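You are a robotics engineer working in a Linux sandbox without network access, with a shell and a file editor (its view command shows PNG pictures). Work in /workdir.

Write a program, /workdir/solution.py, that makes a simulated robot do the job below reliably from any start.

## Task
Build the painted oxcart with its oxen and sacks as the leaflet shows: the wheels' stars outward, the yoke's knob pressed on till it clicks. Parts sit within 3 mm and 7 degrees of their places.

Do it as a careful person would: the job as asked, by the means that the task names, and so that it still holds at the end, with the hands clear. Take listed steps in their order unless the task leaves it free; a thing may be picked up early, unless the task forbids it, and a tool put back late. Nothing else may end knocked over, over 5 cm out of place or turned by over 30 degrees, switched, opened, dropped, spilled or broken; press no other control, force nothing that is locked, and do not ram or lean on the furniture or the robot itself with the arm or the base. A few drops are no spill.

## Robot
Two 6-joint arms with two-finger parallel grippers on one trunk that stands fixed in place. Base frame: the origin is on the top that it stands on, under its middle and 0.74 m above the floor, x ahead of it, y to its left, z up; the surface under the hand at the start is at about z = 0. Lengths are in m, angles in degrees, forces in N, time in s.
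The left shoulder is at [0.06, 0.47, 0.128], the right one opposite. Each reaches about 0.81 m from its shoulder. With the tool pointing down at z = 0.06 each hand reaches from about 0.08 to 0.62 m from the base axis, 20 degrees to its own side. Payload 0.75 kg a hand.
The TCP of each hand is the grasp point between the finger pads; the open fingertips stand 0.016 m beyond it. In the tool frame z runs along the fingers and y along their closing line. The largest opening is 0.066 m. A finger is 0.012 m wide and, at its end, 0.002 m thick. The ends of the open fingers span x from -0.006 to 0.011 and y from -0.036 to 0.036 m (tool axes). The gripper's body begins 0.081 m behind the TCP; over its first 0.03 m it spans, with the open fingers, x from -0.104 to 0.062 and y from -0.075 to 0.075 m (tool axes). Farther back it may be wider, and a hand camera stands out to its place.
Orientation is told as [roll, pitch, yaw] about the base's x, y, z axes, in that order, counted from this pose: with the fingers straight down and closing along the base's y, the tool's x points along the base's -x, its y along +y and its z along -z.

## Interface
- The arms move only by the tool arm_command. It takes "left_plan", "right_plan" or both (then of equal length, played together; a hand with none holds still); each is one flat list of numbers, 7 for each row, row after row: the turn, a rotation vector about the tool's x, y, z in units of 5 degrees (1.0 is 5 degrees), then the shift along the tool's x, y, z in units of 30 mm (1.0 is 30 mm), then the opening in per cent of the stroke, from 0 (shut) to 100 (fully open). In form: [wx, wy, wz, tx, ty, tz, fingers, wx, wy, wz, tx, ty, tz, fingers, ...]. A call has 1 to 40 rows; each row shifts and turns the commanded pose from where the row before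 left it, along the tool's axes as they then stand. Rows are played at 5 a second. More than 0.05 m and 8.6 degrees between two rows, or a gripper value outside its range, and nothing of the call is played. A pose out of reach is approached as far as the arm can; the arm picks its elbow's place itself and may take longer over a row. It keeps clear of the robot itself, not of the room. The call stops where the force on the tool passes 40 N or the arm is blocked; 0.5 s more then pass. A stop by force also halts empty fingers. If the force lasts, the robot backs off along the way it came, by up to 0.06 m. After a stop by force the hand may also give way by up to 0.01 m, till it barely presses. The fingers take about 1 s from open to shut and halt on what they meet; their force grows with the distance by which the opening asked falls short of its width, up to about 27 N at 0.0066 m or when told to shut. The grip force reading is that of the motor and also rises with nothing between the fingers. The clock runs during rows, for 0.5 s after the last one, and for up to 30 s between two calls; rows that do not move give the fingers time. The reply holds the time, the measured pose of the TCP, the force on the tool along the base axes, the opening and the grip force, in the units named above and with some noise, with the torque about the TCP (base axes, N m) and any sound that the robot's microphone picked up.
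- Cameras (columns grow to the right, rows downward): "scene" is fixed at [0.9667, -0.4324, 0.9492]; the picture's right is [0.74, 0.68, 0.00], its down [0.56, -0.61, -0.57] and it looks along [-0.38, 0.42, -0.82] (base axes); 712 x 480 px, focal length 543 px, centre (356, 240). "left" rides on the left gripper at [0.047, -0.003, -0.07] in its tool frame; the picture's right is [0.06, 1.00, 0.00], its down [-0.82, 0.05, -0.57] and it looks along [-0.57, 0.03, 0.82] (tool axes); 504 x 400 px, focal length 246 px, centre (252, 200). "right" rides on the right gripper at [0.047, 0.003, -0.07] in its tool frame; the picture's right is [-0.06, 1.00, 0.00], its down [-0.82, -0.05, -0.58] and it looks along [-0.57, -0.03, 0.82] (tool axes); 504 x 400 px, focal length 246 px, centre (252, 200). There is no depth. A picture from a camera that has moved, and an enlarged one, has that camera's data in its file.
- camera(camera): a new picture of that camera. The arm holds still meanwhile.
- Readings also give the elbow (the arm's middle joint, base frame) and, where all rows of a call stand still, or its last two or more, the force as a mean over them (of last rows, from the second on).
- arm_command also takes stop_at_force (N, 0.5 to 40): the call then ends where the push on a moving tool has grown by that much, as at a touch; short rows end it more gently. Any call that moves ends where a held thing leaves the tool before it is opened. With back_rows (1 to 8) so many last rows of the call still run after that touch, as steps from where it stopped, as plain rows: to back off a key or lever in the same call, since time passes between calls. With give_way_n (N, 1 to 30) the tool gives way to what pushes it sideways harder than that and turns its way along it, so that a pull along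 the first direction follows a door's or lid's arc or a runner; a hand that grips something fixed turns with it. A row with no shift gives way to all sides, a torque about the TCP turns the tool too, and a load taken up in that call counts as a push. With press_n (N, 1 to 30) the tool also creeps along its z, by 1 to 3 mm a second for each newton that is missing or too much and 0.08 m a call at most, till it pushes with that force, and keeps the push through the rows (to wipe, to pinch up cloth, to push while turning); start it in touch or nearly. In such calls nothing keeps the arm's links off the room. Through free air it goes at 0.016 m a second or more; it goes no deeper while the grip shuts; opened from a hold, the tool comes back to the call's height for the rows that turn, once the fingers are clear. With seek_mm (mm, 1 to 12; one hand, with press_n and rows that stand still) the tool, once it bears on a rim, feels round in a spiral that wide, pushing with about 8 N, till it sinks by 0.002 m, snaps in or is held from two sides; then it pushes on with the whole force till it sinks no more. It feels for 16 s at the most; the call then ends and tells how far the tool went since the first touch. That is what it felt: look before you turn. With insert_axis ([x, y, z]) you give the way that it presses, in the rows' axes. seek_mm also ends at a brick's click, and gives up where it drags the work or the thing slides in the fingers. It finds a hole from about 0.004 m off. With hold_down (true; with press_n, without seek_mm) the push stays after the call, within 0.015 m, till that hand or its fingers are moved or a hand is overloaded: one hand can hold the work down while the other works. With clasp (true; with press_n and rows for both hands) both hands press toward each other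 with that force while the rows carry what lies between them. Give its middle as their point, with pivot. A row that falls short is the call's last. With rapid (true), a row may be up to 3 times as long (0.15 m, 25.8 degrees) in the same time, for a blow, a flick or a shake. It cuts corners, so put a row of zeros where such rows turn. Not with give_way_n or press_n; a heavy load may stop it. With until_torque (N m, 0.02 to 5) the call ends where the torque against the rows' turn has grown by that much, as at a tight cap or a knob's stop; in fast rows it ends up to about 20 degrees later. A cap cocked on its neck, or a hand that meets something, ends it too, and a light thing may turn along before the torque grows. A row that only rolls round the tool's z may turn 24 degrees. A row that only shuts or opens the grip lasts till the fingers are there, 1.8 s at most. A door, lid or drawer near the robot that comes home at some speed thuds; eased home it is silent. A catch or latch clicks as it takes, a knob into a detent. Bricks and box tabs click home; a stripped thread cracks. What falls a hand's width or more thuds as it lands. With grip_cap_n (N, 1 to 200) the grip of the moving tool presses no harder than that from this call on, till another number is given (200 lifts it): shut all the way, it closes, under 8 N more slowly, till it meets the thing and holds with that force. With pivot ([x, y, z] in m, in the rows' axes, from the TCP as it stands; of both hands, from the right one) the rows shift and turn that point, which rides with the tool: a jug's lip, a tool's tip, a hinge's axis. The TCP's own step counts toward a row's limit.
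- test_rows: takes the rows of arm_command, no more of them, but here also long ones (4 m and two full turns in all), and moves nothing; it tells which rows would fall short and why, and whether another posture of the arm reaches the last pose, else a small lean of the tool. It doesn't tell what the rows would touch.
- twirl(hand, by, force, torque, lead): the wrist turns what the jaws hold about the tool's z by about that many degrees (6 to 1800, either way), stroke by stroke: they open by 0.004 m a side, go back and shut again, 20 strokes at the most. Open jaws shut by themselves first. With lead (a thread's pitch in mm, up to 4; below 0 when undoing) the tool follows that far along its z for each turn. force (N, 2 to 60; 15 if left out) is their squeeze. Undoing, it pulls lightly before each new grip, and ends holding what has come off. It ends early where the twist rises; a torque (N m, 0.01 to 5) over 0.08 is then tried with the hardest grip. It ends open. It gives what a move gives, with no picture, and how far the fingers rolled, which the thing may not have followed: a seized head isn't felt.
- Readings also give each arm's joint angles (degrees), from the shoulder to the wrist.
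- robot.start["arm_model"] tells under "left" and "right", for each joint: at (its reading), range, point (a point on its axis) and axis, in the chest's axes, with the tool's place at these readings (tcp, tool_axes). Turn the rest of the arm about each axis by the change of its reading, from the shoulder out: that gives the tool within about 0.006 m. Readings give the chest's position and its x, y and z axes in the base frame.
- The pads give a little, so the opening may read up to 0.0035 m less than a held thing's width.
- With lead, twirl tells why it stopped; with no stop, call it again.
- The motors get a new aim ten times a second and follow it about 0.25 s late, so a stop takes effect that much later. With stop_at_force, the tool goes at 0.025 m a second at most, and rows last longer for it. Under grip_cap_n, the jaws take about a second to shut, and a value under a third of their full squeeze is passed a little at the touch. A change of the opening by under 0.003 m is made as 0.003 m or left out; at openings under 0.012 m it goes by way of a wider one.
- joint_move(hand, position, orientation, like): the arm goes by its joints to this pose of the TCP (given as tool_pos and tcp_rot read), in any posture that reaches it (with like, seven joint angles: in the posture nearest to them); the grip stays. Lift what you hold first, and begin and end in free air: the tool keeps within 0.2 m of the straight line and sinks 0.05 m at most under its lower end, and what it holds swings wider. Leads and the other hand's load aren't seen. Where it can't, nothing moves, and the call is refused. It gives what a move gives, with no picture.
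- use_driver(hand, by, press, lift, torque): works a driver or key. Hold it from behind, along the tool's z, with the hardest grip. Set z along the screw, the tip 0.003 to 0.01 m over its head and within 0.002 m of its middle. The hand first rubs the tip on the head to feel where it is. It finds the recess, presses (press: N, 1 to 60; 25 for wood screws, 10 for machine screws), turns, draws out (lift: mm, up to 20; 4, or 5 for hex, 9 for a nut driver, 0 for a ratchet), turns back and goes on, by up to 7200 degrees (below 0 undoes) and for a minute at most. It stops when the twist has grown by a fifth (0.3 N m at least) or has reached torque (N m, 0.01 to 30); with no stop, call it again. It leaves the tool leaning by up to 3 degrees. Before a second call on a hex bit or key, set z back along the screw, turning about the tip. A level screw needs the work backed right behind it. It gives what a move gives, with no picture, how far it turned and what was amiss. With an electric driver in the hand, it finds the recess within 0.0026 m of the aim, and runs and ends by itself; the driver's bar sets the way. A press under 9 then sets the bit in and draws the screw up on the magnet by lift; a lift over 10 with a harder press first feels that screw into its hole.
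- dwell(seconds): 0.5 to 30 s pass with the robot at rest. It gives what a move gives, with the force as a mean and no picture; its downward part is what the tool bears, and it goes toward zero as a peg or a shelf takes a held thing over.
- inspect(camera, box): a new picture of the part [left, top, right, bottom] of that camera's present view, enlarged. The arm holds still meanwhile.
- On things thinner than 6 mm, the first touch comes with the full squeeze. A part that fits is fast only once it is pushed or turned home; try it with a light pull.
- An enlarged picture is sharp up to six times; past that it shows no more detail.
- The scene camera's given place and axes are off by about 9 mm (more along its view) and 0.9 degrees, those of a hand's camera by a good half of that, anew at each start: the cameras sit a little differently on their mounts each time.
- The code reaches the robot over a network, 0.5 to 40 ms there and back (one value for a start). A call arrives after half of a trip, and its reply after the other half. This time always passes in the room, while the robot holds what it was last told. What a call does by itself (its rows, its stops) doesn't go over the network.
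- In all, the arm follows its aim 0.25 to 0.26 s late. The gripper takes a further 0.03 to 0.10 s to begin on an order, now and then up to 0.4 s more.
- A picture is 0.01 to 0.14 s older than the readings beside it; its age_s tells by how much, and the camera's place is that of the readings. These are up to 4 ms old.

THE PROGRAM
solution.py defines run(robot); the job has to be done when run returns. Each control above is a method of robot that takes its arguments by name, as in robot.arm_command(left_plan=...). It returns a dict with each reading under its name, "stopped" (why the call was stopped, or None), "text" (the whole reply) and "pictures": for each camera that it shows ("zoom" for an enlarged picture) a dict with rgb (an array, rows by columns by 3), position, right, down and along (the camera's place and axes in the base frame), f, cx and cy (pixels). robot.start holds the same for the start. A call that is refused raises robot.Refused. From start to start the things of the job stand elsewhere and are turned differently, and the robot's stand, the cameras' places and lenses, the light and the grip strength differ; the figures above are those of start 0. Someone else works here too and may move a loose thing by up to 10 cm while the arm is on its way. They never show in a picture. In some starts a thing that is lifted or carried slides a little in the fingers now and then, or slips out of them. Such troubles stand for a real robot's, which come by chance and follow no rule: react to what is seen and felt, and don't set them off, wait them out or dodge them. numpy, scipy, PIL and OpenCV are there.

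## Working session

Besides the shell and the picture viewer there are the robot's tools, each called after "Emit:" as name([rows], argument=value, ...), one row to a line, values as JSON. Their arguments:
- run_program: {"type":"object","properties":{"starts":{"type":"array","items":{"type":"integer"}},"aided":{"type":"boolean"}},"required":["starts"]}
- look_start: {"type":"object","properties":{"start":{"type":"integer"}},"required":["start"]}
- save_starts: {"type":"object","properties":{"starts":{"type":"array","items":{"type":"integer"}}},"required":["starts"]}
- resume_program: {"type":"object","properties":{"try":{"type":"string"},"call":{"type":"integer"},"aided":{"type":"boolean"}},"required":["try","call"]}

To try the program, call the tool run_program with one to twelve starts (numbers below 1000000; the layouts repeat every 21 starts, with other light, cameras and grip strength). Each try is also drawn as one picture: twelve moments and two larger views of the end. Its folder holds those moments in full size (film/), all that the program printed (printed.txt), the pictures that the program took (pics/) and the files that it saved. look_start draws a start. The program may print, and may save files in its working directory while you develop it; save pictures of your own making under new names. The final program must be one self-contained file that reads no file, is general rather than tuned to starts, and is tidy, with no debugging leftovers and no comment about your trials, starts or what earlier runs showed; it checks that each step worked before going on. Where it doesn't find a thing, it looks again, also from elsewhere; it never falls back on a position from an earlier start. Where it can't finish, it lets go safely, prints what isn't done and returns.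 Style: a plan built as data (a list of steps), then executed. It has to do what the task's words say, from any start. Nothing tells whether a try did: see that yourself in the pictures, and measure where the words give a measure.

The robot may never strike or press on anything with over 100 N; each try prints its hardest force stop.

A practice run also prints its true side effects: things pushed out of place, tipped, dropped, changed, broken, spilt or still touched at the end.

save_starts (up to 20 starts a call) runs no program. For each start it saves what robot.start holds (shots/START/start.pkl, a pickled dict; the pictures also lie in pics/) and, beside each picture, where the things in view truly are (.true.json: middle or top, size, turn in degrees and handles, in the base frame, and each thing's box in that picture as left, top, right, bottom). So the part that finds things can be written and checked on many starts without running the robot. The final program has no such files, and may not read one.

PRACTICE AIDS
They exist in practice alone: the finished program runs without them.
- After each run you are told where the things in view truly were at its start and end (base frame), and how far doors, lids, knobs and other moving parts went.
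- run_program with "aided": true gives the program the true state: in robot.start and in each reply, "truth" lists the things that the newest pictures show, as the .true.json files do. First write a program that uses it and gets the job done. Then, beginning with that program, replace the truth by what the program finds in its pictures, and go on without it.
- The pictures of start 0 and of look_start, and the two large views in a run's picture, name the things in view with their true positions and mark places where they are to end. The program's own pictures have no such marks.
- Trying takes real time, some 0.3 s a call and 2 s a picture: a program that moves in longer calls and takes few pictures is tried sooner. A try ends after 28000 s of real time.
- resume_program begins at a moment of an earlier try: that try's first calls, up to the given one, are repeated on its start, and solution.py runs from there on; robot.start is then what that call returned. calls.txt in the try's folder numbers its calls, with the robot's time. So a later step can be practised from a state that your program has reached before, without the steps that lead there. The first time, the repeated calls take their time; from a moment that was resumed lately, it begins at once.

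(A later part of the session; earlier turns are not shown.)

```bash
cd /workdir && cat src/b_shape.py src/f_arm.py
```

```text
# ---------------------------------------------------------------- shapes (drawn in mm)

def box(x0, x1, y0, y1, z0, z1):
    return np.array(list(itertools.product((x0, x1), (y0, y1), (z0, z1))), float)


def bevelled(corners, by):
    inward = by * np.sign(corners.mean(0) - corners)
    return np.vstack([corners + inward * (1 - axis) for axis in np.eye(3)])


def post(x, y, half, z0, z1):
    return box(x - half, x + half, y - half, y + half, z0, z1)


def turned(profile, at=(0, 0, 0), axis=2, sides=24):
    """A solid of revolution from (height, radius) pairs."""
    a = np.arange(sides) * 2 * np.pi / sides
    rings = [np.stack([r * np.cos(a), r * np.sin(a), h + 0 * a], 1) for h, r in profile]
    return np.roll(np.vstack(rings), axis + 1, 1) + at


def sawn(outline, half, y=0):
    """A slab across y from an (x, z) outline."""
    return np.array([(x, y + s * half, z) for x, z in outline for s in (-1, 1)], float)


def mirrored(outline):
    return list(outline) + [(-x, z) for x, z in outline]


class Shape:
    """Painted convex pieces, with what is needed to draw them and to keep clear of them."""

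    def __init__(self, pieces):
        self.paints = np.array([paint for paint, _ in pieces])
        self.corners, self.faces, self.triangles, edges = [], [], [], []
        for index, (_, points) in enumerate(pieces):
            points = points * MM
            hull = ConvexHull(points)
            planes, face = np.unique(hull.equations.round(6) + 0.0, axis=0, return_inverse=True)
            self.corners.append(points[hull.vertices])
            self.faces.append(planes)
            self.triangles.extend(points[hull.simplices])
            for i, k in itertools.product(range(len(face)), range(3)):
                j = hull.neighbors[i, k]
                if i < j and planes[face[i], :3] @ planes[face[j], :3] < 0.9999:
                    a, b = points[np.delete(hull.simplices[i], k)]
                    edges.append(np.r_[a, b, planes[face[i], :3], planes[face[j], :3], index])
        self.edges = np.array(edges)
        self.points = np.vstack(self.corners)
        self.lows = np.array([c.min(0) for c in self.corners])
        self.highs = np.array([c.max(0) for c in self.corners])
        self.middle = (self.points.min(0) + self.points.max(0)) / 2
        self.radius = norm(self.points - self.middle).max()
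        self.bounds = box(*np.c_[self.points.min(0), self.points.max(0)].ravel())

    @lru_cache(maxsize=None)
    def skin(self, spacing):
        """Points about this far apart all over the surface."""
        points = [self.points]
        for a, b, c in self.triangles:
            count = 1 + int(norm([b - a, c - a, c - b]).max() / spacing)
            u, v = np.tril_indices(count + 1)
            points.append(a + (np.outer(u - v, b - a) + np.outer(v, c - a)) / count)
        points = np.vstack(points)
        return points[np.unique((points / spacing).round(), axis=0, return_index=True)[1]]

    def cast(self, origin, rays):
        """Depth, piece and surface normal where each ray first meets the shape."""
        depth, piece, normal = np.full(len(rays), np.inf), np.full(len(rays), -1), np.zeros((len(rays), 3))
        to = (self.lows + self.highs) / 2 - origin
        near = norm(to) ** 2 - (unit(rays) @ to.T) ** 2 < (norm(self.highs - self.lows) / 2) ** 2
        for k in np.flatnonzero(near.any(0)):
            rows, planes = np.flatnonzero(near[:, k]), self.faces[k]
            rate = rays[rows] @ planes[:, :3].T + 1e-12
            t = -(planes[:, :3] @ origin + planes[:, 3]) / rate
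            entries = np.where(rate < 0, t, -np.inf)
            enter = entries.max(1)
            hit = (enter < np.where(rate > 0, t, np.inf).min(1)) & (enter > 0) & (enter < depth[rows])
            rows = rows[hit]
            depth[rows], piece[rows], normal[rows] = enter[hit], k, planes[entries[hit].argmax(1), :3]
        return depth, piece, normal

    def clearance(self, points, far):
        """How far each point stays outside the shape, up to far."""
        out, columns = np.full(len(points), far), points.T.copy()
        for low, high, planes in zip(self.lows, self.highs, self.faces):
            rows = np.flatnonzero(((columns > low[:, None] - far) & (columns < high[:, None] + far)).all(0))
            if len(rows):
                out[rows] = np.minimum(out[rows], (planes[:, :3] @ columns[:, rows] + planes[:, 3:]).max(0))
        return out


class Frame:
    """A pose in the base frame, which may ride on another frame."""

    def __init__(self, local=None, carrier=None):
        self.local, self.carrier = local, carrier

    @property
    def pose(self):
        return self.carrier.pose @ self.local if self.carrier else self.local

    @pose.setter
    def pose(self, place):
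        self.local = inv(self.carrier.pose) @ place if self.carrier else place

    def ride_on(self, carrier):
        place, self.carrier = self.pose, carrier
        self.pose = place

    def chain(self):
        return [self] + (self.carrier.chain() if self.carrier else [])


class Body(Frame):
    def __init__(self, kind, local=None, carrier=None):
        super().__init__(local, carrier)
        self.kind, self.shape = kind, SHAPES[kind]

    @property
    def middle(self):
        return carry(self.pose, self.shape.middle)


def clearance(points, bodies, far):
    """How far each point stays clear of the table and the bodies, up to far."""
    flat = points.reshape(-1, 3)
    least, columns = np.minimum(flat[:, 2], far), flat.T.copy()
    for body in bodies:
        corners = carry(body.pose, body.shape.bounds)
        rows = np.flatnonzero(((columns > corners.min(0)[:, None] - far) & (columns < corners.max(0)[:, None] + far)).all(0))
        if len(rows):
            least[rows] = np.minimum(least[rows], body.shape.clearance(carry(inv(body.pose), flat[rows]), far))
    return least.reshape(points.shape[:-1])


# ---------------------------------------------------------------- paints

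# Ranges of hue (degrees), saturation and brightness.
PAINTS = {
    "red": (7, 18, 0.5, 1, 55, 255), "crimson": (-12, 5, 0.5, 1, 45, 255),
    "yellow": (38, 54, 0.68, 1, 55, 255), "brass": (33, 50, 0.6, 1, 30, 255),
    "green": (100, 175, 0.3, 1, 12, 160), "blue": (200, 250, 0.25, 1, 15, 220),
    "tan": (31, 42, 0.42, 0.7, 55, 220), "wood": (23, 33, 0.45, 0.85, 40, 220),
    "plate": (12, 25, 0.3, 0.9, 20, 95), "felt": (40, 170, 0, 0.27, 55, 200),
    "white": (20, 90, 0, 0.3, 120, 255), "black": (-180, 180, 0, 0.33, 0, 55),
    "finger": (-180, 180, 0, 0.45, 0, 90), "hole": (-180, 180, 0, 1, 0, 80),
    "star": (-180, 180, 0, 1, 90, 255), "page": (20, 90, 0, 0.3, 100, 255), "sheen": (20, 58, 0.45, 1, 22, 255)}


def features(rgb):
    """Hue, chroma and brightness."""
    rgb = np.asarray(rgb, np.float32)
    hsv = cv2.cvtColor(rgb.reshape(1, -1, 3), cv2.COLOR_RGB2HSV).reshape(rgb.shape)
    return np.stack([hsv[..., 0], hsv[..., 1] * hsv[..., 2], hsv[..., 2]], -1)


def likeness(feature, paint):
    """How well these colours pass for the paint, from 0 to 1."""
    hue, chroma, value = np.moveaxis(feature, -1, 0)
    h0, h1, s0, s1, v0, v1 = PAINTS[paint]
    off_hue = np.maximum(np.abs((hue - (h0 + h1) / 2 + 180) % 360 - 180) - (h1 - h0) / 2, 0)
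    saturation = chroma / (value + 8)
    off = ((off_hue / (1.2 + 130 / (chroma + 1))) ** 2
           + ((saturation - np.clip(saturation, s0, s1)) / 0.08) ** 2
           + (np.log((value + 8) / (np.clip(value, v0, v1) + 8)) / 0.22) ** 2)
    return 1 / (1 + off / 3) ** 2


# ---------------------------------------------------------------- one arm

STROKE = 0.066
PINCH, TIP = np.array([[4, 0, 12.5], [4, 0, 16]]) * MM
# Flats of the fingers to press with, each with its z facing out, and the opening that leaves a groove along it.
FLATS = ((pose(TIP), 7 * MM), (pose(np.array([-9, 0, -6]) * MM, rot(EY * -69 * DEG)), 0.0))
GRIPPER = (("finger -1", -1), ("finger 1", 1), ("palm", 0), ("lens", 0))


class Trouble(Exception):
    """Something didn't go as planned; the step is taken up again from a fresh look."""


class Arm:
    """Drives one soft arm, and learns from its pictures how far its readings are off."""

    STRAY = spread(0.3, 0.3, 0.3, 1.3, 1.3, 1.3)
    STIFFNESS = np.array([43, 265, 227, 78, 37, 10.4])
    DEAD_BAND = np.array([0.04, 0.1, 0.07, 0.12, 0.12, 0.2]) * DEG

    def __init__(self, robot, hand):
        self.robot, self.hand, start = robot, hand, robot.start
        self.q, reading = read_joints(start, hand), read_tool(start, hand)
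        self.shoulder = np.array(start["chest position"]) + [0.06, 0.47 * SIDE[hand], 0]
        self.tool = Frame(reading)
        self.eye = Frame(inv(reading) @ camera_pose(start["pictures"][hand]), self.tool)
        self.links = [Body("link"), Body("link")]
        self.bodies = [Body(kind, pose(), self.tool) for kind, _ in GRIPPER] + self.links
        self.fingers = self.bodies[:2]
        self.held, self.opening, self.clicked = None, STROKE, False
        # While the hand is among the things: the shift that gets it clear.
        self.way_out = None
        # Offsets of the six joints, of the arm's base, of the tool, and what strays from these near the last look.
        self.offsets, self.anchor = np.zeros(24), reading
        self.doubt = np.diag(np.r_[np.full(6, 2 * DEG) ** 2, np.diag(spread(0.3, 0.3, 0.3, 14, 14, 3)),
                                   np.diag(spread(0.5, 0.5, 0.5, 1.5, 1.5, 1.5)), np.diag(self.STRAY)])
        self.way, self.bias, self.play = np.zeros((3, 6))
        self.command = arm_frames(self.shoulder, self.q - self.lag(self.q, self.way))[0]
        self.take(start)

    # -- where the tool truly is

    def nearness(self, tool):
        distance, angle = gap_between(tool, self.anchor)
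        return np.exp(-distance / 0.25 - angle / 1.5)

    def mounts(self, offsets):
        return nudged(pose(self.shoulder), offsets[6:12]), nudged(pose(), offsets[12:18])

    def tool_at(self, q, offsets=None):
        offsets = self.offsets if offsets is None else offsets
        base, tip = self.mounts(offsets)
        tool = base @ arm_frames((0, 0, 0), q + offsets[:6])[0] @ tip
        return nudged(tool, offsets[18:] * self.nearness(tool))

    def joints(self, tools):
        """Joint readings and spans that put the tool at these poses."""
        base, tip = self.mounts(self.offsets)
        q, span = joints_for(np.zeros(3), inv(base) @ tools @ inv(tip))
        return q - self.offsets[:6], span

    def expect(self):
        """Make ready for a look from here; returns the covariance of the tool's pose."""
        keep = np.r_[np.ones(18), np.full(6, min(self.nearness(self.tool.pose), 0.985))]
        self.offsets, self.doubt, self.anchor = self.offsets * keep, self.doubt * np.outer(keep, keep), self.tool.pose
        self.doubt[18:, 18:] += (1 - keep[-1] ** 2) * self.STRAY
        self.tool.pose = self.tool_at(self.q)
        slopes = self.slopes()
        return slopes @ self.doubt @ slopes.T

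    def slopes(self):
        here = self.tool_at(self.q)
        return np.array([twist_between(here, self.tool_at(self.q, self.offsets + 1e-4 * e)) for e in np.eye(24)]).T / 1e-4

    def learn(self, covariance):
        """Take in that a look has put the tool where it now stands."""
        slopes = self.slopes()
        expected = slopes @ self.doubt @ slopes.T
        gain = self.doubt @ slopes.T @ np.linalg.inv(expected)
        self.anchor = self.tool.pose
        for _ in range(3):
            self.offsets = self.offsets + gain @ twist_between(self.tool_at(self.q), self.tool.pose)
        self.doubt = self.doubt - gain @ (expected - covariance) @ gain.T

    def take(self, reply):
        rough = read_joints(reply, self.hand)
        miss = twist_between(arm_frames(self.shoulder, rough)[0], read_tool(reply, self.hand))
        scale = TWIST_UNITS * [0.05, 0.05, 0.05, 0.1, 0.1, 0.1]
        rate = jacobian(self.shoulder, rough) / scale[:, None]
        self.q = rough + np.linalg.solve(rate.T @ rate + np.eye(6) / (0.1 * DEG) ** 2, rate.T @ (miss / scale))
        self.width, self.tool.pose = reply[self.hand + "_width"], self.tool_at(self.q)
        self.force = np.array(reply[self.hand + "_wrist_force"])
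        for s, finger in zip(BOTH, self.fingers):
            finger.local = pose(EY * s * self.width / 2)
        _, axes, points = arm_frames(self.shoulder + self.offsets[9:12], self.q + self.offsets[:6])
        for link, a, b in zip(self.links, points[1:3], points[[2, 4]]):
            link.pose = pose(a, tool_rotation(axes[1], np.cross(b - a, axes[1])))

    # -- moving

    def lag(self, q, way):
        """How far weight and friction leave each joint from its command when it has moved this way."""
        load = gravity_torques(q)
        friction = [0.2, 0.45, 0.45, 0.2, 0.35, 0.33] + np.abs(load) * [0, 0.11, 0, 1.2, 0.3, 0]
        return (load * [0, 0.17, 0.05, 1.2, 0.7, 0] - way * friction) * DEG + self.bias + way * self.play

    def send(self, commands):
        rows = []
        for command in commands:
            for place in line(self.command, command, 0.045, 8 * DEG):
                move, self.command = inv(self.command) @ place, place
                rows.append([*rotvec(move[:3, :3]) / (5 * DEG), *move[:3, 3] / 0.03, 100 * self.opening / STROKE])
        for first in range(0, len(rows), 40):
            reply = self.robot.arm_command(**{self.hand + "_plan": np.ravel(rows[first:first + 40]).round(6).tolist()})
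            self.take(reply)
            self.clicked |= "click" in reply["text"] or "snap" in reply["text"]
            trace(self, reply)  # dev
            if reply["stopped"]:
                self.command, self.way = read_tool(reply, self.hand), 0 * self.way
                raise Trouble(f"the {self.hand} arm was stopped: {reply['stopped']}")

    def follow(self, path, gain=0.6):
        """Run through joint readings with commands that allow for the lag; gain is how much of the miss to learn."""
        way, slack, commands = self.way, self.q, []
        for q in path:
            way = np.where(np.abs(q - slack) > self.DEAD_BAND, np.sign(q - slack), way)
            slack = np.clip(slack, q - self.DEAD_BAND, q + self.DEAD_BAND)
            if not commands and (way != self.way)[1:3].any():
                commands.append(self.q - self.lag(self.q, 0.75 * way + 0.25 * self.way))
            commands.append(q - self.lag(q, way))
        self.way = way
        self.send([arm_frames(self.shoulder, q)[0] for q in commands])
        miss = np.clip(self.q - path[-1], -DEG, DEG)
        gain = np.where((miss * way > 0.4 * DEG) & (self.STIFFNESS > 200), 0.6, gain)
        self.bias = np.clip(self.bias + 0.65 * gain * miss, -2.5 * DEG, 2.5 * DEG)
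        self.play = np.clip(self.play + 0.35 * gain * miss * way, -0.6 * DEG, 0.6 * DEG)

    def path_through(self, tools):
        return self.joints(np.array([nudged(tool, -self.offsets[18:] * self.nearness(tool)) for tool in tools]))[0]

    def glide(self, target, step=0.008, gain=0.6):
        self.follow(self.path_through(line(self.tool.pose, target, step, 4 * DEG)), gain)

    def settle(self, target, within=1.0 * MM, tries=4):
        for _ in range(tries):
            if gap_between(self.tool.pose, target)[0] > within:
                self.glide(target)

    def bear(self, force, point):
        """Add to the force with which this point of the tool bears; the shoulder first has to overcome its friction."""
        command, lever = joints_for(self.shoulder, self.command)[0], point - self.tool.pose[:3, 3]
        torques = np.r_[np.cross(lever, force), force] @ jacobian(self.shoulder, self.q)
        shares = [1, 1, 0.7, 1, 1, 1] if (command - self.q)[1] > 0.3 * DEG else [0, 1, 0, 0, 0, 0]
        self.send([arm_frames(self.shoulder, command + torques * shares / self.STIFFNESS)[0]])

    def relax(self):
        self.way = np.zeros(6)
        self.send([arm_frames(self.shoulder, self.q - self.lag(self.q, self.way))[0]])

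    def grip(self, opening):
        self.opening = float(np.clip(opening, 0, STROKE))
        self.send([self.command])

    def holds_something(self):
        return self.opening == 0 and self.width > 2.2 * MM
```

```bash
cd /workdir && cat src/g_plan.py src/h_shop.py
```

```text
# ---------------------------------------------------------------- planning grips and ways

PICK_GAP, RELEASE_GAP, STAND_OFF, LIFT = 7 * MM, 4 * MM, 45 * MM, 35 * MM
LONGEST_SPAN = 0.596
SIGHT = unit([-0.45, 0, 0.9])
# Ways to raise the arm for a journey: degrees at the shoulder, and at the elbow to draw the hand in as well.
RAISES = ((0, 0), (3, 0), (8, 8), (7, 0), (18, 16), (15, 0), (25, 0), (38, 0))

# A stance is where a tool stands, how wide its jaws are open and the way that it can come and leave by.
Stance = namedtuple("Stance", "cost tool opening way_out")


@lru_cache(maxsize=None)
def gripper_cloud():
    """Points on the gripper, closer together near the tips; how each moves with the jaws; the margin it needs."""
    rows = []
    for kind, side in GRIPPER:
        points = SHAPES[kind].skin(2 * MM if side else 6 * MM)
        away = points - PINCH - 25 * MM * EZ
        cells = (8 * np.c_[unit(away), np.log(norm(away))]).round()
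        points = points[np.unique(cells, axis=0, return_index=True)[1]]
        rows.append(np.c_[points, np.full(len(points), side / 2)])
    rows = np.random.default_rng(0).permutation(np.vstack(rows))
    return rows[:, :3], np.outer(rows[:, 3], EY), 0.04 * norm(rows[:, :3] - PINCH)


def carry_all(poses, points):
    return points @ np.swapaxes(poses[..., :3, :3], -1, -2) + poses[..., None, :3, 3]


def shift_all(poses, by):
    poses = poses.copy()
    poses[..., :3, 3] += by
    return poses


def room_for(tools, openings, bodies, every=1, far=0.016):
    """How far the gripper stays clear of everything at each of these poses."""
    points, slides, margins = (v[::every] for v in gripper_cloud())
    points = carry_all(tools, points + np.multiply.outer(openings, slides))
    return (clearance(points, bodies, far) - margins).min(-1)


def links_clear(arm, tools, bodies):
    """Whether upper arm and forearm keep off everything with the tool at each of these poses."""
    q, shoulder = arm.joints(tools)[0] + arm.offsets[:6], arm.shoulder + arm.offsets[9:12]
    pitch = q[:, 1] + UPPER_BEND
    elbow = shoulder + UPPER_ARM * np.c_[np.sin(pitch) * np.cos(q[:, 0]), np.sin(pitch) * np.sin(q[:, 0]), np.cos(pitch)]
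    points = np.r_[np.linspace(shoulder, elbow, 9)[3:], np.linspace(elbow, tools[:, :3, 3] - WRIST * tools[:, :3, 2], 9)]
    return clearance(points, bodies, 0.05).min(0) > 0.04


def strain(arm, tools):
    """How awkward each tool pose is for the arm; endless where it is out of reach."""
    q, span = arm.joints(tools)
    cost = ((np.maximum(span - 0.53, 0) / 0.035) ** 3 + (np.maximum(35 * DEG - q[..., 4], 0) / 0.2) ** 2
            + 0.25 * q[..., 3] ** 2 + 0.08 * q[..., 5] ** 2 + 0.8 * (1 + tools[..., 2, 2])
            + (np.maximum(tools[..., 2, :3] @ SIGHT + 0.3, 0) / 0.35) ** 2)
    return np.where((span < LONGEST_SPAN) & ((q > JOINT_LOW) & (q < JOINT_HIGH)).all(-1), cost, np.inf)


@lru_cache(maxsize=None)
def grips_for(kind):
    """All ways to pinch a kind of part: tool poses in the part's frame, widths and costs."""
    grips = []
    for hold in KINDS[kind].holds:
        for flip, angle, lean in itertools.product(BOTH, range(0, 360, 10), hold.leans):
            approach = rot(hold.closing * angle * DEG)[abs(hold.closing).argmin()]
            turn = tool_rotation(flip * hold.closing, approach) @ rot(EX * lean * DEG)
            grips.append((pose(np.array(hold.point) * MM - turn @ PINCH, turn), hold.width * MM, hold.cost + abs(lean) / 8))
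    tools, widths, costs = map(np.array, zip(*grips))
    points, slides, _ = gripper_cloud()
    points = carry_all(tools, points + np.multiply.outer(widths, slides))
    fits = SHAPES[kind].clearance(points.reshape(-1, 3), MM).reshape(len(tools), -1).min(1) > -2.5 * MM
    return tools[fits], widths[fits], costs[fits]


def twins(kind, place, count=36):
    """Poses that look the same as the given one; of a round thing, this many."""
    count = KINDS[kind].fold or count
    return place @ np.array([flat_pose(0, 0, 0, 2 * np.pi * k / count) for k in range(count)])


def landings(kind, place):
    """The poses in which a part may be let go at a place: an ox set on an edge of its base rocks upright."""
    if kind not in OXEN:
        return twins(kind, place)
    tips = [(pose(EY * -np.sign(angle) * 14 * MM), rot(EX * angle * DEG)) for angle in (0, -5, 5, -9, 9)]
    return place @ np.array([edge @ pose(rotation=turn) @ inv(edge) for edge, turn in tips])


def stances(arm, places, grips, openings, lead, bodies, askew=()):
    """The best stance for each grip on a part at any of these places, as {number of the grip: stance}.

    The part is to be moved by lead from there. Where the shutting jaws can turn the part straight, they may
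    stand askew: by pairs of a turn about the vertical and a lean (degrees).
    """
    exact, tools, costs = places[None] @ grips[:, None] @ pose(PINCH), [], []
    for turn, lean in ((0, 0), *askew):
        tool = exact.copy()
        tool[..., :3, :3] = rot(EZ * turn * DEG) @ exact[..., :3, :3] @ rot(EX * lean * DEG)
        tools.append(tool @ pose(-PINCH))
        costs.append(0.7 * strain(arm, tools[-1]) + 0.3 * strain(arm, shift_all(tools[-1], lead)) + (turn ** 2 + lean ** 2) / 250)
    tipping = 40 * (1 - places[:, :3, 2] @ places[0, :3, 2])
    tools, costs = np.concatenate(tools, 1), np.concatenate(costs + tipping, 1)
    usable = np.isfinite(costs)
    usable[usable] = links_clear(arm, tools[usable], bodies)
    numbers, tools, costs = np.nonzero(usable)[0], tools[usable], costs[usable]
    for every in (40, 8, 1):
        room = room_for(tools, openings[numbers], bodies, every)
        numbers, tools, costs, room = (v[room > 0.5 * MM] for v in (numbers, tools, costs, room))
    costs = costs + (np.maximum(5 * MM - room, 0) / (3 * MM)) ** 2
    order = np.lexsort((costs, numbers))
    order = order[np.arange(len(order)) - np.searchsorted(numbers[order], numbers[order]) < 2]
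    numbers, tools, costs, room = (v[order] for v in (numbers, tools, costs, room))
    found = {}
    for upward in (0.5, 0, 1):
        ways = unit(upward * EZ - (1 - upward) * tools[:, :3, 2])
        passing = np.array([shift_all(tools, ways * STAND_OFF * part) for part in (0.2, 0.45, 0.7, 1)])
        left = room_for(passing, openings[numbers], bodies, 3).min(0)
        totals = costs + 0.1 * strain(arm, passing[-1]) + (np.maximum(np.minimum(room, 5 * MM) - left, 0) / (2 * MM)) ** 2
        for number, total, tool, way, spare in zip(numbers, totals, tools, ways, left):
            if spare > 0.5 * MM and total < (found[number].cost - 0.1 if number in found else np.inf):
                found[number] = Stance(total, tool, openings[number], way)
    return found


def joint_line(a, b):
    count = 1 + int(norm((b - a) / [3.2, 3.2, 4.5, 7, 6, 7]) / DEG)
    return np.linspace(a, b, count + 1)[1:]


def route(arm, goal, bodies):
    """Joint angles that lead to the goal's: clear of the things on the way, but with a load low near the table's edge."""
    load = carry(arm.held.local, arm.held.shape.skin(8 * MM)) if arm.held else PINCH[None]
    width = arm.width if arm.held else arm.opening

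    def room_along(tools):
        return np.minimum(room_for(tools, width, bodies, 4, 0.035), clearance(carry_all(tools, load), bodies, 0.03).min(1))

    best, least = (np.inf, None), min(0, room_along(arm.tool.pose[None])[0] - MM)
    for raises in sorted(itertools.product(RAISES, repeat=2), key=lambda pair: pair[0][0] + pair[1][0]):
        cost = (raises[0][0] + raises[1][0]) / 30
        if cost >= best[0]:
            break
        high = [q + np.array([0, -min(lift * DEG, max(q[1] - JOINT_LOW[1], 0)), fold * DEG, 0, 0, 0])
                for q, (lift, fold) in zip((arm.q, goal), raises)]
        corners = [arm.q, *high, goal]
        path = np.vstack([joint_line(a, b) for a, b in zip(corners, corners[1:]) if (a != b).any()] or [goal])
        tools = np.array([arm.tool_at(q) for q in np.vstack([path, (path[1:] + path[:-1]) / 2])])
        room = room_along(tools)
        cost += np.sum((np.maximum(0.025 - room, 0) / 0.015) ** 4)
        if arm.held:
            cost += np.clip((tools[:, 0, 3] - 0.5) / 0.15, 0, 1) ** 2 @ tools[:, 2, 3]
        if cost < best[0] and room.min() > least and links_clear(arm, tools[len(path):], bodies)[2:-2].all():
            best = cost, path
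    if best[1] is None:
        raise Trouble(f"the {arm.hand} arm has no clear way")
    return best[1]


def pointing_at(point, ahead, rolls):
    """Tool poses from all sides above that bring a point of the tool's frame to the given one."""
    turns = [rot(EZ * heading * DEG) @ rot(-EY * tilt * DEG) @ DOWN @ rot(EZ * roll * DEG)
             for heading, tilt, roll in itertools.product(range(0, 360, 20), range(5, 70, 12), rolls)]
    return np.array([pose(point - turn @ ahead, turn) for turn in turns])


def viewpoints(arm, point, distance, bodies):
    """Tool poses from which the hand's camera has a clear view of the point, the easiest first."""
    tools = pointing_at(point, SIGHT * distance + arm.eye.local[:3, 3], (0, 180))
    costs = strain(arm, tools) + 3 * (1 + tools[:, 2, :3] @ SIGHT)
    tools = tools[np.argsort(costs)[:np.isfinite(costs).sum()]]
    tools = tools[links_clear(arm, tools, bodies)]
    lines = point - np.multiply.outer(np.linspace(0.03, distance, 20), tools[:, :3, :3] @ SIGHT)
    return tools[(room_for(tools, STROKE, bodies, 4, 0.045) > 0.03) & (clearance(lines, bodies, MM).min(0) > 0)]


# ---------------------------------------------------------------- what stands where

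ON_TABLE = spread(0.01, 0.01, 10, 30, 30, 0.01)
FREE = spread(4, 4, 6, 5, 5, 2)
SNUG = ("linchpin", "stake", "side", "gate", "yoke")
LOOSE_KINDS = ("white ox", "black ox", "yoke", "sack", "sack", "linchpin", "linchpin", "knob")


class Workshop:
    """The arms, the cameras and a model of the things on the table, kept true by looking."""

    def __init__(self, robot):
        self.robot, shots = robot, robot.start["pictures"]
        self.arms = {hand: Arm(robot, hand) for hand in SIDE}
        self.scene = Frame(camera_pose(shots["scene"]))
        self.views = {hand: Picture(shots[hand], arm.eye) for hand, arm in self.arms.items()}
        self.views["scene"] = Picture(shots["scene"], self.scene)
        self.bed, self.leaflet, self.floors, self.things, self.lost = Body("bed"), Body("leaflet"), [], [], []
        self.false_finds = []

    def around(self, *without):
        return [body for body in self.things if body not in without]

    def in_sight(self, *without):
        return self.around(*without) + [body for arm in self.arms.values() for body in arm.bodies]

    def loose_parts(self):
        return [body for body in self.things if KINDS[body.kind].holds and body.carrier is None]

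    def other(self, arm):
        return self.arms[OTHER[arm.hand]]

    def shoot(self, camera, centre=None, radius=None):
        """A new picture: the whole view, or enlarged round a point."""
        view = self.views[camera]
        if centre is None:
            return Picture(self.robot.camera(camera=camera)["pictures"][camera], view.eye)
        pixel, depth = view.project(centre)
        half = view.size / 2 * np.clip(2 * radius * view.f / max(depth, 0.02) / view.size[1], 1 / 6, 0.9)
        pixel = np.clip(pixel, half + 0.01, view.size - half - 0.01)
        reply = self.robot.inspect(camera=camera, box=np.r_[pixel - half, pixel + half].tolist())
        return Picture(reply["pictures"]["zoom"], view.eye)

    # -- getting about

    def go(self, arm, q, gain):
        arm.follow(route(arm, q, self.around(arm.held) + self.other(arm).bodies), gain)

    def travel(self, arm, tool):
        if not self.other(arm).held:
            self.park(self.other(arm))
        self.go(arm, arm.path_through([tool])[0], 0.3)

    def park(self, *arms):
        for arm in arms:
            rest = np.array([15 * SIDE[arm.hand], -25, 5, 0, 105, 0]) * DEG
            if norm(arm.q - rest) > 10 * DEG:
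                self.go(arm, rest, 0)

    # -- finding

    def spot(self, body, camera, whole, spots=None):
        """Look closely where the body may be; returns how sure the best find is, and its pose."""
        others, best = self.in_sight(body), (0.0, None)
        for place in spots or likely_spots(whole, body, others, 5):
            pictures = [self.shoot(name, place, 1.6 * body.shape.radius) for name in dict.fromkeys((camera, "scene"))]
            quality, found = identify(pictures, body, place, others, self.floors)
            quality *= (0.6 if camera == "scene" else 0.8) ** sum(
                kind == body.kind and norm(place - middle) < 0.015 + body.shape.radius / 2 for kind, middle in self.false_finds)
            best = max(best, (quality, found), key=lambda find: find[0])
            if best[0] > 0.55:
                break
        note("spot", body.kind, camera, round(best[0], 2))  # dev
        return best

    def find_fixture(self, body, whole, near):
        spots = [spot for spot in likely_spots(whole, body, self.in_sight(body), 4) if norm(spot - near) < 0.25]
        quality, place = self.spot(body, "scene", whole, [near, *spots])
        if quality < 0.1:
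            raise Trouble(f"the {body.kind} isn't to be seen")
        body.pose = flat_pose(*place[:2, 3], 0, yaw_of(place))
        self.things = self.around(body) + [body]
        fit([(whole, body)], {body: ON_TABLE}, self.in_sight(), (20, 12, 8, 5))
        body.home = body.pose
        return body

    def survey(self):
        """Find the bed, the trays and all parts, and set the scene camera right by them."""
        self.things, self.floors, self.lost, whole = [], [], [], self.shoot("scene")
        camera = {self.scene: spread(0.7, 0.7, 0.7, 10, 10, 10)}
        centre = self.find_fixture(self.bed, whole, np.r_[TABLE.mean(0), 0.05]).pose[:3, 3]
        fit([(whole, self.bed)], {self.bed: ON_TABLE, **camera}, self.in_sight(), (15, 10, 6, 4))
        full = [self.find_fixture(Body(f"full {hand} tray"), whole, centre + [0, 0.3 * side, 0.05]) for hand, side in SIDE.items()]
        fit(self.sights([whole], self.things), {**dict.fromkeys(self.things, ON_TABLE), **camera}, self.in_sight(), (15, 10, 6, 4))
        trays = [Body(hand + " tray", tray.pose) for hand, tray in zip(SIDE, full)]
        racked = [Body(kind, place, tray) for side, tray in zip(SIDE.values(), trays) for kind, place in racked_parts(-side)]
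        self.floors, self.things = [self.bed, *trays], [self.bed, *trays, *racked]
        floors = dict.fromkeys(self.floors, ON_TABLE)
        sights = self.sights([self.shoot("scene", body.middle, 0.8 * body.shape.radius) for body in self.floors], self.things)
        fit(sights, {**floors, **camera}, self.in_sight(), (12, 8, 5, 3, 2, 1))
        for part in racked:
            part.ride_on(None)
        self.find_fixture(self.leaflet, whole, centre + [-0.33, 0, 0.135])

    def regain(self, part, place):
        part.pose = place
        self.lost.remove(part)
        self.things.append(part)

    def seek_lost(self, camera):
        whole, found = self.shoot(camera), []
        for part in list(self.lost):
            quality, place = self.spot(part, camera, whole)
            if quality > (0.22 if camera == "scene" else 0.33):
                self.regain(part, place)
                found.append(part)
        for part in sorted(found, key=lambda part: part.middle[1]):
            self.confirm(part)

    def confirm(self, part, *guesses):
        """Check a find from a second side; it may turn out to lie otherwise, or not to be there."""
        for arm in sorted(self.arms.values(), key=lambda arm: norm(arm.shoulder - part.middle)):
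            if not arm.held and self.view(arm, part.middle, 0.17 + part.shape.radius):
                break
        else:
            return
        self.look(arm)
        pictures, tries = [self.shoot(camera, part.middle, 1.6 * part.shape.radius) for camera in (arm.hand, "scene")], []
        for place in (part.pose, *guesses, identify(pictures, part, part.middle, self.in_sight(part), self.floors)[1]):
            if place is not None:
                part.pose = place
                result = fit(self.sights(pictures, [part]), {part: FREE}, self.in_sight(), (6, 4, 2.5, 1.5))
                tries.append((result.merit(part), result.share([part], arm.eye), part.pose))
        note("confirmed", part.kind, np.array([t[:2] for t in tries]).ravel())  # dev
        part.pose = max(tries, key=lambda t: t[0])[2]
        if max(t[1] for t in tries) < (0.5 if part.kind in ("linchpin", "knob") else 0.22):
            self.lose(part)

    def search(self):
        """Look for the lost parts in the seats they were at, from above, and with the hands' cameras all over the table."""
        self.follow_floors()
        for part, step in itertools.product(list(self.lost), PLAN):
            last, seat = part.pose, self.bed.pose @ step.place
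            if part in self.lost and part.kind == step.kind and gap_between(last, seat)[0] < step.depth + 0.012:
                self.regain(part, seat)
                self.confirm(part, last)
        if self.lost:
            self.park(*self.arms.values())
            self.seek_lost("scene")
        for (x, y), arm in itertools.product(((0.45, 0.36), (0.48, 0.14), (0.6, 0.34), (0.45, 0.52), (0.34, 0.12)), self.arms.values()):
            if self.lost and not arm.held and self.view(arm, np.array([x, y * SIDE[arm.hand], 0.02]), 0.3):
                self.look(arm)
                self.seek_lost(arm.hand)

    def lose(self, part):
        note("! lost", part.kind)  # dev
        for arm in self.arms.values():
            arm.held = None if arm.held is part else arm.held
        part.ride_on(None)
        self.things.remove(part)
        self.lost.append(part)
        self.false_finds.append((part.kind, part.middle))

    def missing(self, part, picture):
        """Whether a picture that should show the part doesn't."""
        trial = Body(part.kind, part.pose)
        agreeing, expected = fit([(picture, trial)], {trial: FREE}, self.in_sight(part), (4, 2)).count([trial])
        return agreeing < (0.3 * expected - 3 if part.carrier is None else 0.2 * expected - 6)

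    def follow_floors(self):
        """Find the bed and the trays anew; returns a picture of each."""
        pictures = [self.overview(floor) for floor in self.floors]
        for floor, picture in zip(self.floors, pictures):
            if not self.track(floor, picture):
                self.park(*self.arms.values())
                self.track(self.find_fixture(floor, self.shoot("scene"), floor.middle), self.overview(floor))
        return pictures

    def review(self):
        """Check that everything still stands where it is thought to, and look for what doesn't."""
        pictures, count = self.follow_floors(), len(self.lost)
        for part in [body for body in self.things if KINDS[body.kind].holds and body.carrier in (None, self.bed)]:
            showing = [picture for picture in pictures if picture.shows(picture.project(part.middle)[0], 20)]
            if all(self.missing(part, picture) for picture in showing):
                if self.missing(part, self.shoot("scene", part.middle, 1.3 * part.shape.radius)):
                    self.lose(part)
        if len(self.lost) > count:
            self.search()

    # -- measuring

    @staticmethod
    def sights(pictures, bodies):
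        return [(picture, body) for picture in pictures for body in bodies if picture.may_show(body)]

    def mount_camera(self, arm):
        """Measure how the hand's camera sits by the fingers' outlines."""
        sights = []
        for opening in (0.014, 0.036, STROKE):
            arm.grip(opening)
            picture = self.shoot(arm.hand)
            sights += [(picture, Body(finger.kind, finger.local, arm.tool)) for finger in arm.fingers]
        given, tries = arm.eye.local, []
        for ahead in (0, -10 * MM, 10 * MM):
            arm.eye.local = given @ pose(ahead * EZ)
            result = fit(sights, {arm.eye: spread(0.4, 0.4, 0.4, 8, 8, 8)}, [], (8, 6, 4, 3, 2, 1, 0.6))
            tries.append((result.share([finger for _, finger in sights]), arm.eye.local))
        arm.eye.local = max(tries, key=lambda t: t[0])[1]
        note("mount", arm.hand, max(t[0] for t in tries), arm.eye.local[:3, 3] / MM)  # dev

    def overview(self, floor):
        return self.shoot("scene", floor.middle, 0.75 * floor.shape.radius)

    def track(self, floor, picture):
        """Follow the bed or a tray if it has slid a little; returns whether it was seen."""
        believed, tries = floor.pose, []
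        for reaches in ((3, 2, 1), (12, 8, 5, 3, 2, 1), (28, 20, 12, 8, 5, 3, 2, 1)):
            floor.pose = believed
            tries.append((fit([(picture, floor)], {floor: ON_TABLE}, self.in_sight(), reaches).share([floor]), floor.pose))
            if tries[-1][0] > 0.7:
                break
        share, floor.pose = max(tries, key=lambda t: t[0])
        if len(tries) > 1: note("track", floor.kind, np.array([t[0] for t in tries]), twist_between(believed, floor.pose)[2:5] / TWIST_UNITS[2:5])  # dev
        return share > 0.42

    def look(self, arm, part=None, doubt=FREE):
        """Measure the tool, the bed and a part together, from the hand's camera and the scene camera."""
        floor = min(self.floors, key=lambda body: norm(body.middle - carry(arm.eye.pose, 0.1 * EZ)))
        pictures = [self.overview(floor), self.shoot(arm.hand)]
        if part:
            cameras = ("scene", arm.hand) if part.shape.radius < 0.04 else ("scene",)
            pictures += [self.shoot(camera, part.middle, part.shape.radius + 0.012) for camera in cameras]
        if not self.track(floor, pictures[0]):
            raise Trouble(f"the {floor.kind} has been moved")
        loose = {arm.tool: arm.expect(), **dict.fromkeys(self.floors, spread(0.01, 0.01, 0.3, 1, 1, 0.01))}
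        marks = [body for body in self.around(part) if body in self.floors or body.carrier is self.bed and body.kind in SNUG]
        if np.trace(loose[arm.tool][:3, :3]) > (2.5 * DEG) ** 2:
            self.get_bearings(arm, pictures[1], loose[arm.tool])
        reach = max(4, 2.5 * np.sqrt(np.diag(loose[arm.tool]) @ [0.02, 0.02, 0.02, 1, 1, 1]) / MM)
        sights = self.sights(pictures, marks) + self.sights(pictures[::2], arm.fingers)
        if part:
            sights, loose[part], before = sights + self.sights(pictures, [part]), doubt, part.local
        result = fit(sights, loose, self.in_sight(), [r for r in (14, 9, 6, 4, 2.5, 1.5, 0.8) if r <= reach])
        if part:
            slipped = part is arm.held and np.dot(mismatch(part.kind, before, part.local), (1, 0.02)) > 1.5 * MM
            if slipped or min(result.credit(part, eye) for eye in (arm.eye, self.scene)) < 0.7:
                self.catch_up(arm, part, pictures, Frame(before, part.carrier).pose)
                result = fit(sights, loose, self.in_sight(), (1.5, 0.8))
            part.local = nearest_twin(part.kind, part.local, before)
        show(self, arm, pictures, marks, [part] if part else [], result)  # dev
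        if result.share(marks + [part], arm.eye) > 0.3:
            arm.learn(result.covariance[arm.tool])
        arm.tool.pose = arm.tool_at(arm.q)
        return result

    def catch_up(self, arm, part, pictures, before):
        """Choose between a part that has stayed, one that was followed, and one that has turned or slid farther."""
        pivot = arm.tool.pose @ pose(PINCH) if part is arm.held else pose(part.middle, rot(EX * np.pi / 2))
        changes = [pose(rotation=rot(EY * angle * DEG)) for angle in (0, 12, -12, 26, -26, 45, -45, 70, -70, 180)]
        changes += [pose(8 * MM * s * axis) for s in BOTH for axis in (EX, EZ)]
        tries = []
        for part.pose in [before, part.pose] + [pivot @ change @ inv(pivot) @ before for change in changes]:
            reaches = (7, 4, 2.5, 1.5) if len(tries) > 1 else (1.5, 1.5)
            result = fit(self.sights(pictures, [part]), {part: spread(6, 6, 6, 5, 5, 5)}, self.in_sight(), reaches)
            head_start = (0.15 * result.count([part])[0] + 10 - min(result.merit(part), 0)) * max(1 - len(tries) / 2, 0)
            tries.append((result.merit(part) + head_start, part.pose))
        note("catch up", np.array([t[0] for t in tries]).round())  # dev
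        part.pose = max(tries, key=lambda t: t[0])[1]

    def get_bearings(self, arm, picture, doubt):
        """Bring a tool that may be degrees off roughly in line with its camera's picture."""
        believed, axes, tries = arm.tool.pose, arm.eye.pose[:3, :2], []
        marks = [body for body in self.things if body.kind != "leaflet"]
        for turn in itertools.product((0, -4, 4), repeat=2):
            arm.tool.pose = nudged(believed, np.r_[axes @ turn * DEG, 0, 0, 0])
            result = fit(self.sights([picture], marks), {arm.tool: doubt}, self.in_sight(), (20, 14, 9, 6, 3))
            tries.append((result.share(marks), arm.tool.pose))
            if tries[-1][0] > 0.55:
                break
        note("bearings", np.array([t[0] for t in tries]))  # dev
        arm.tool.pose = max(tries, key=lambda t: t[0])[1]

    def view(self, arm, point, distance=0.2, choice=0):
        """Carry the hand's camera to where it sees the point; choice 0 is the easiest place and 1 the hardest."""
        tools = viewpoints(arm, point, distance, self.things)
        if len(tools):
            arm.opening = STROKE
            self.travel(arm, tools[int(choice * (len(tools) - 1))])
        return len(tools) > 0

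    def calibrate(self, arm):
        """Learn the arm's errors from looks at its tray and at the bed."""
        tray = next(body for body in self.floors if body.kind.startswith(arm.hand))
        deck = carry(self.bed.pose, np.array([AXLE_X, 0, DECK_TOP]) * MM)
        racks = carry(tray.pose, [0.05, -0.03 * SIDE[arm.hand], 0.06])
        stops = ((racks, 0.24, 0), (deck, 0.2, 0), (racks, 0.2, 0.3), (deck, 0.16, 0.3), (deck, 0.16, 0.6))
        for number, (point, distance, choice) in enumerate(stops):
            seen = self.view(arm, point, distance, choice)
            if number == 0:
                self.mount_camera(arm)
            if seen:
                try:
                    self.look(arm)
                except Trouble:
                    self.review()

    def prepare(self):
        for arm in self.arms.values():
            arm.glide(shifted(arm.tool.pose, EZ * max(0.0, 0.31 - arm.tool.pose[2, 3])), 0.03, 0)
            self.park(arm)
        self.survey()
        for arm in self.arms.values():
            self.calibrate(arm)
        self.review()
        self.lost += [Body(kind, pose()) for kind in LOOSE_KINDS]
        self.search()
```

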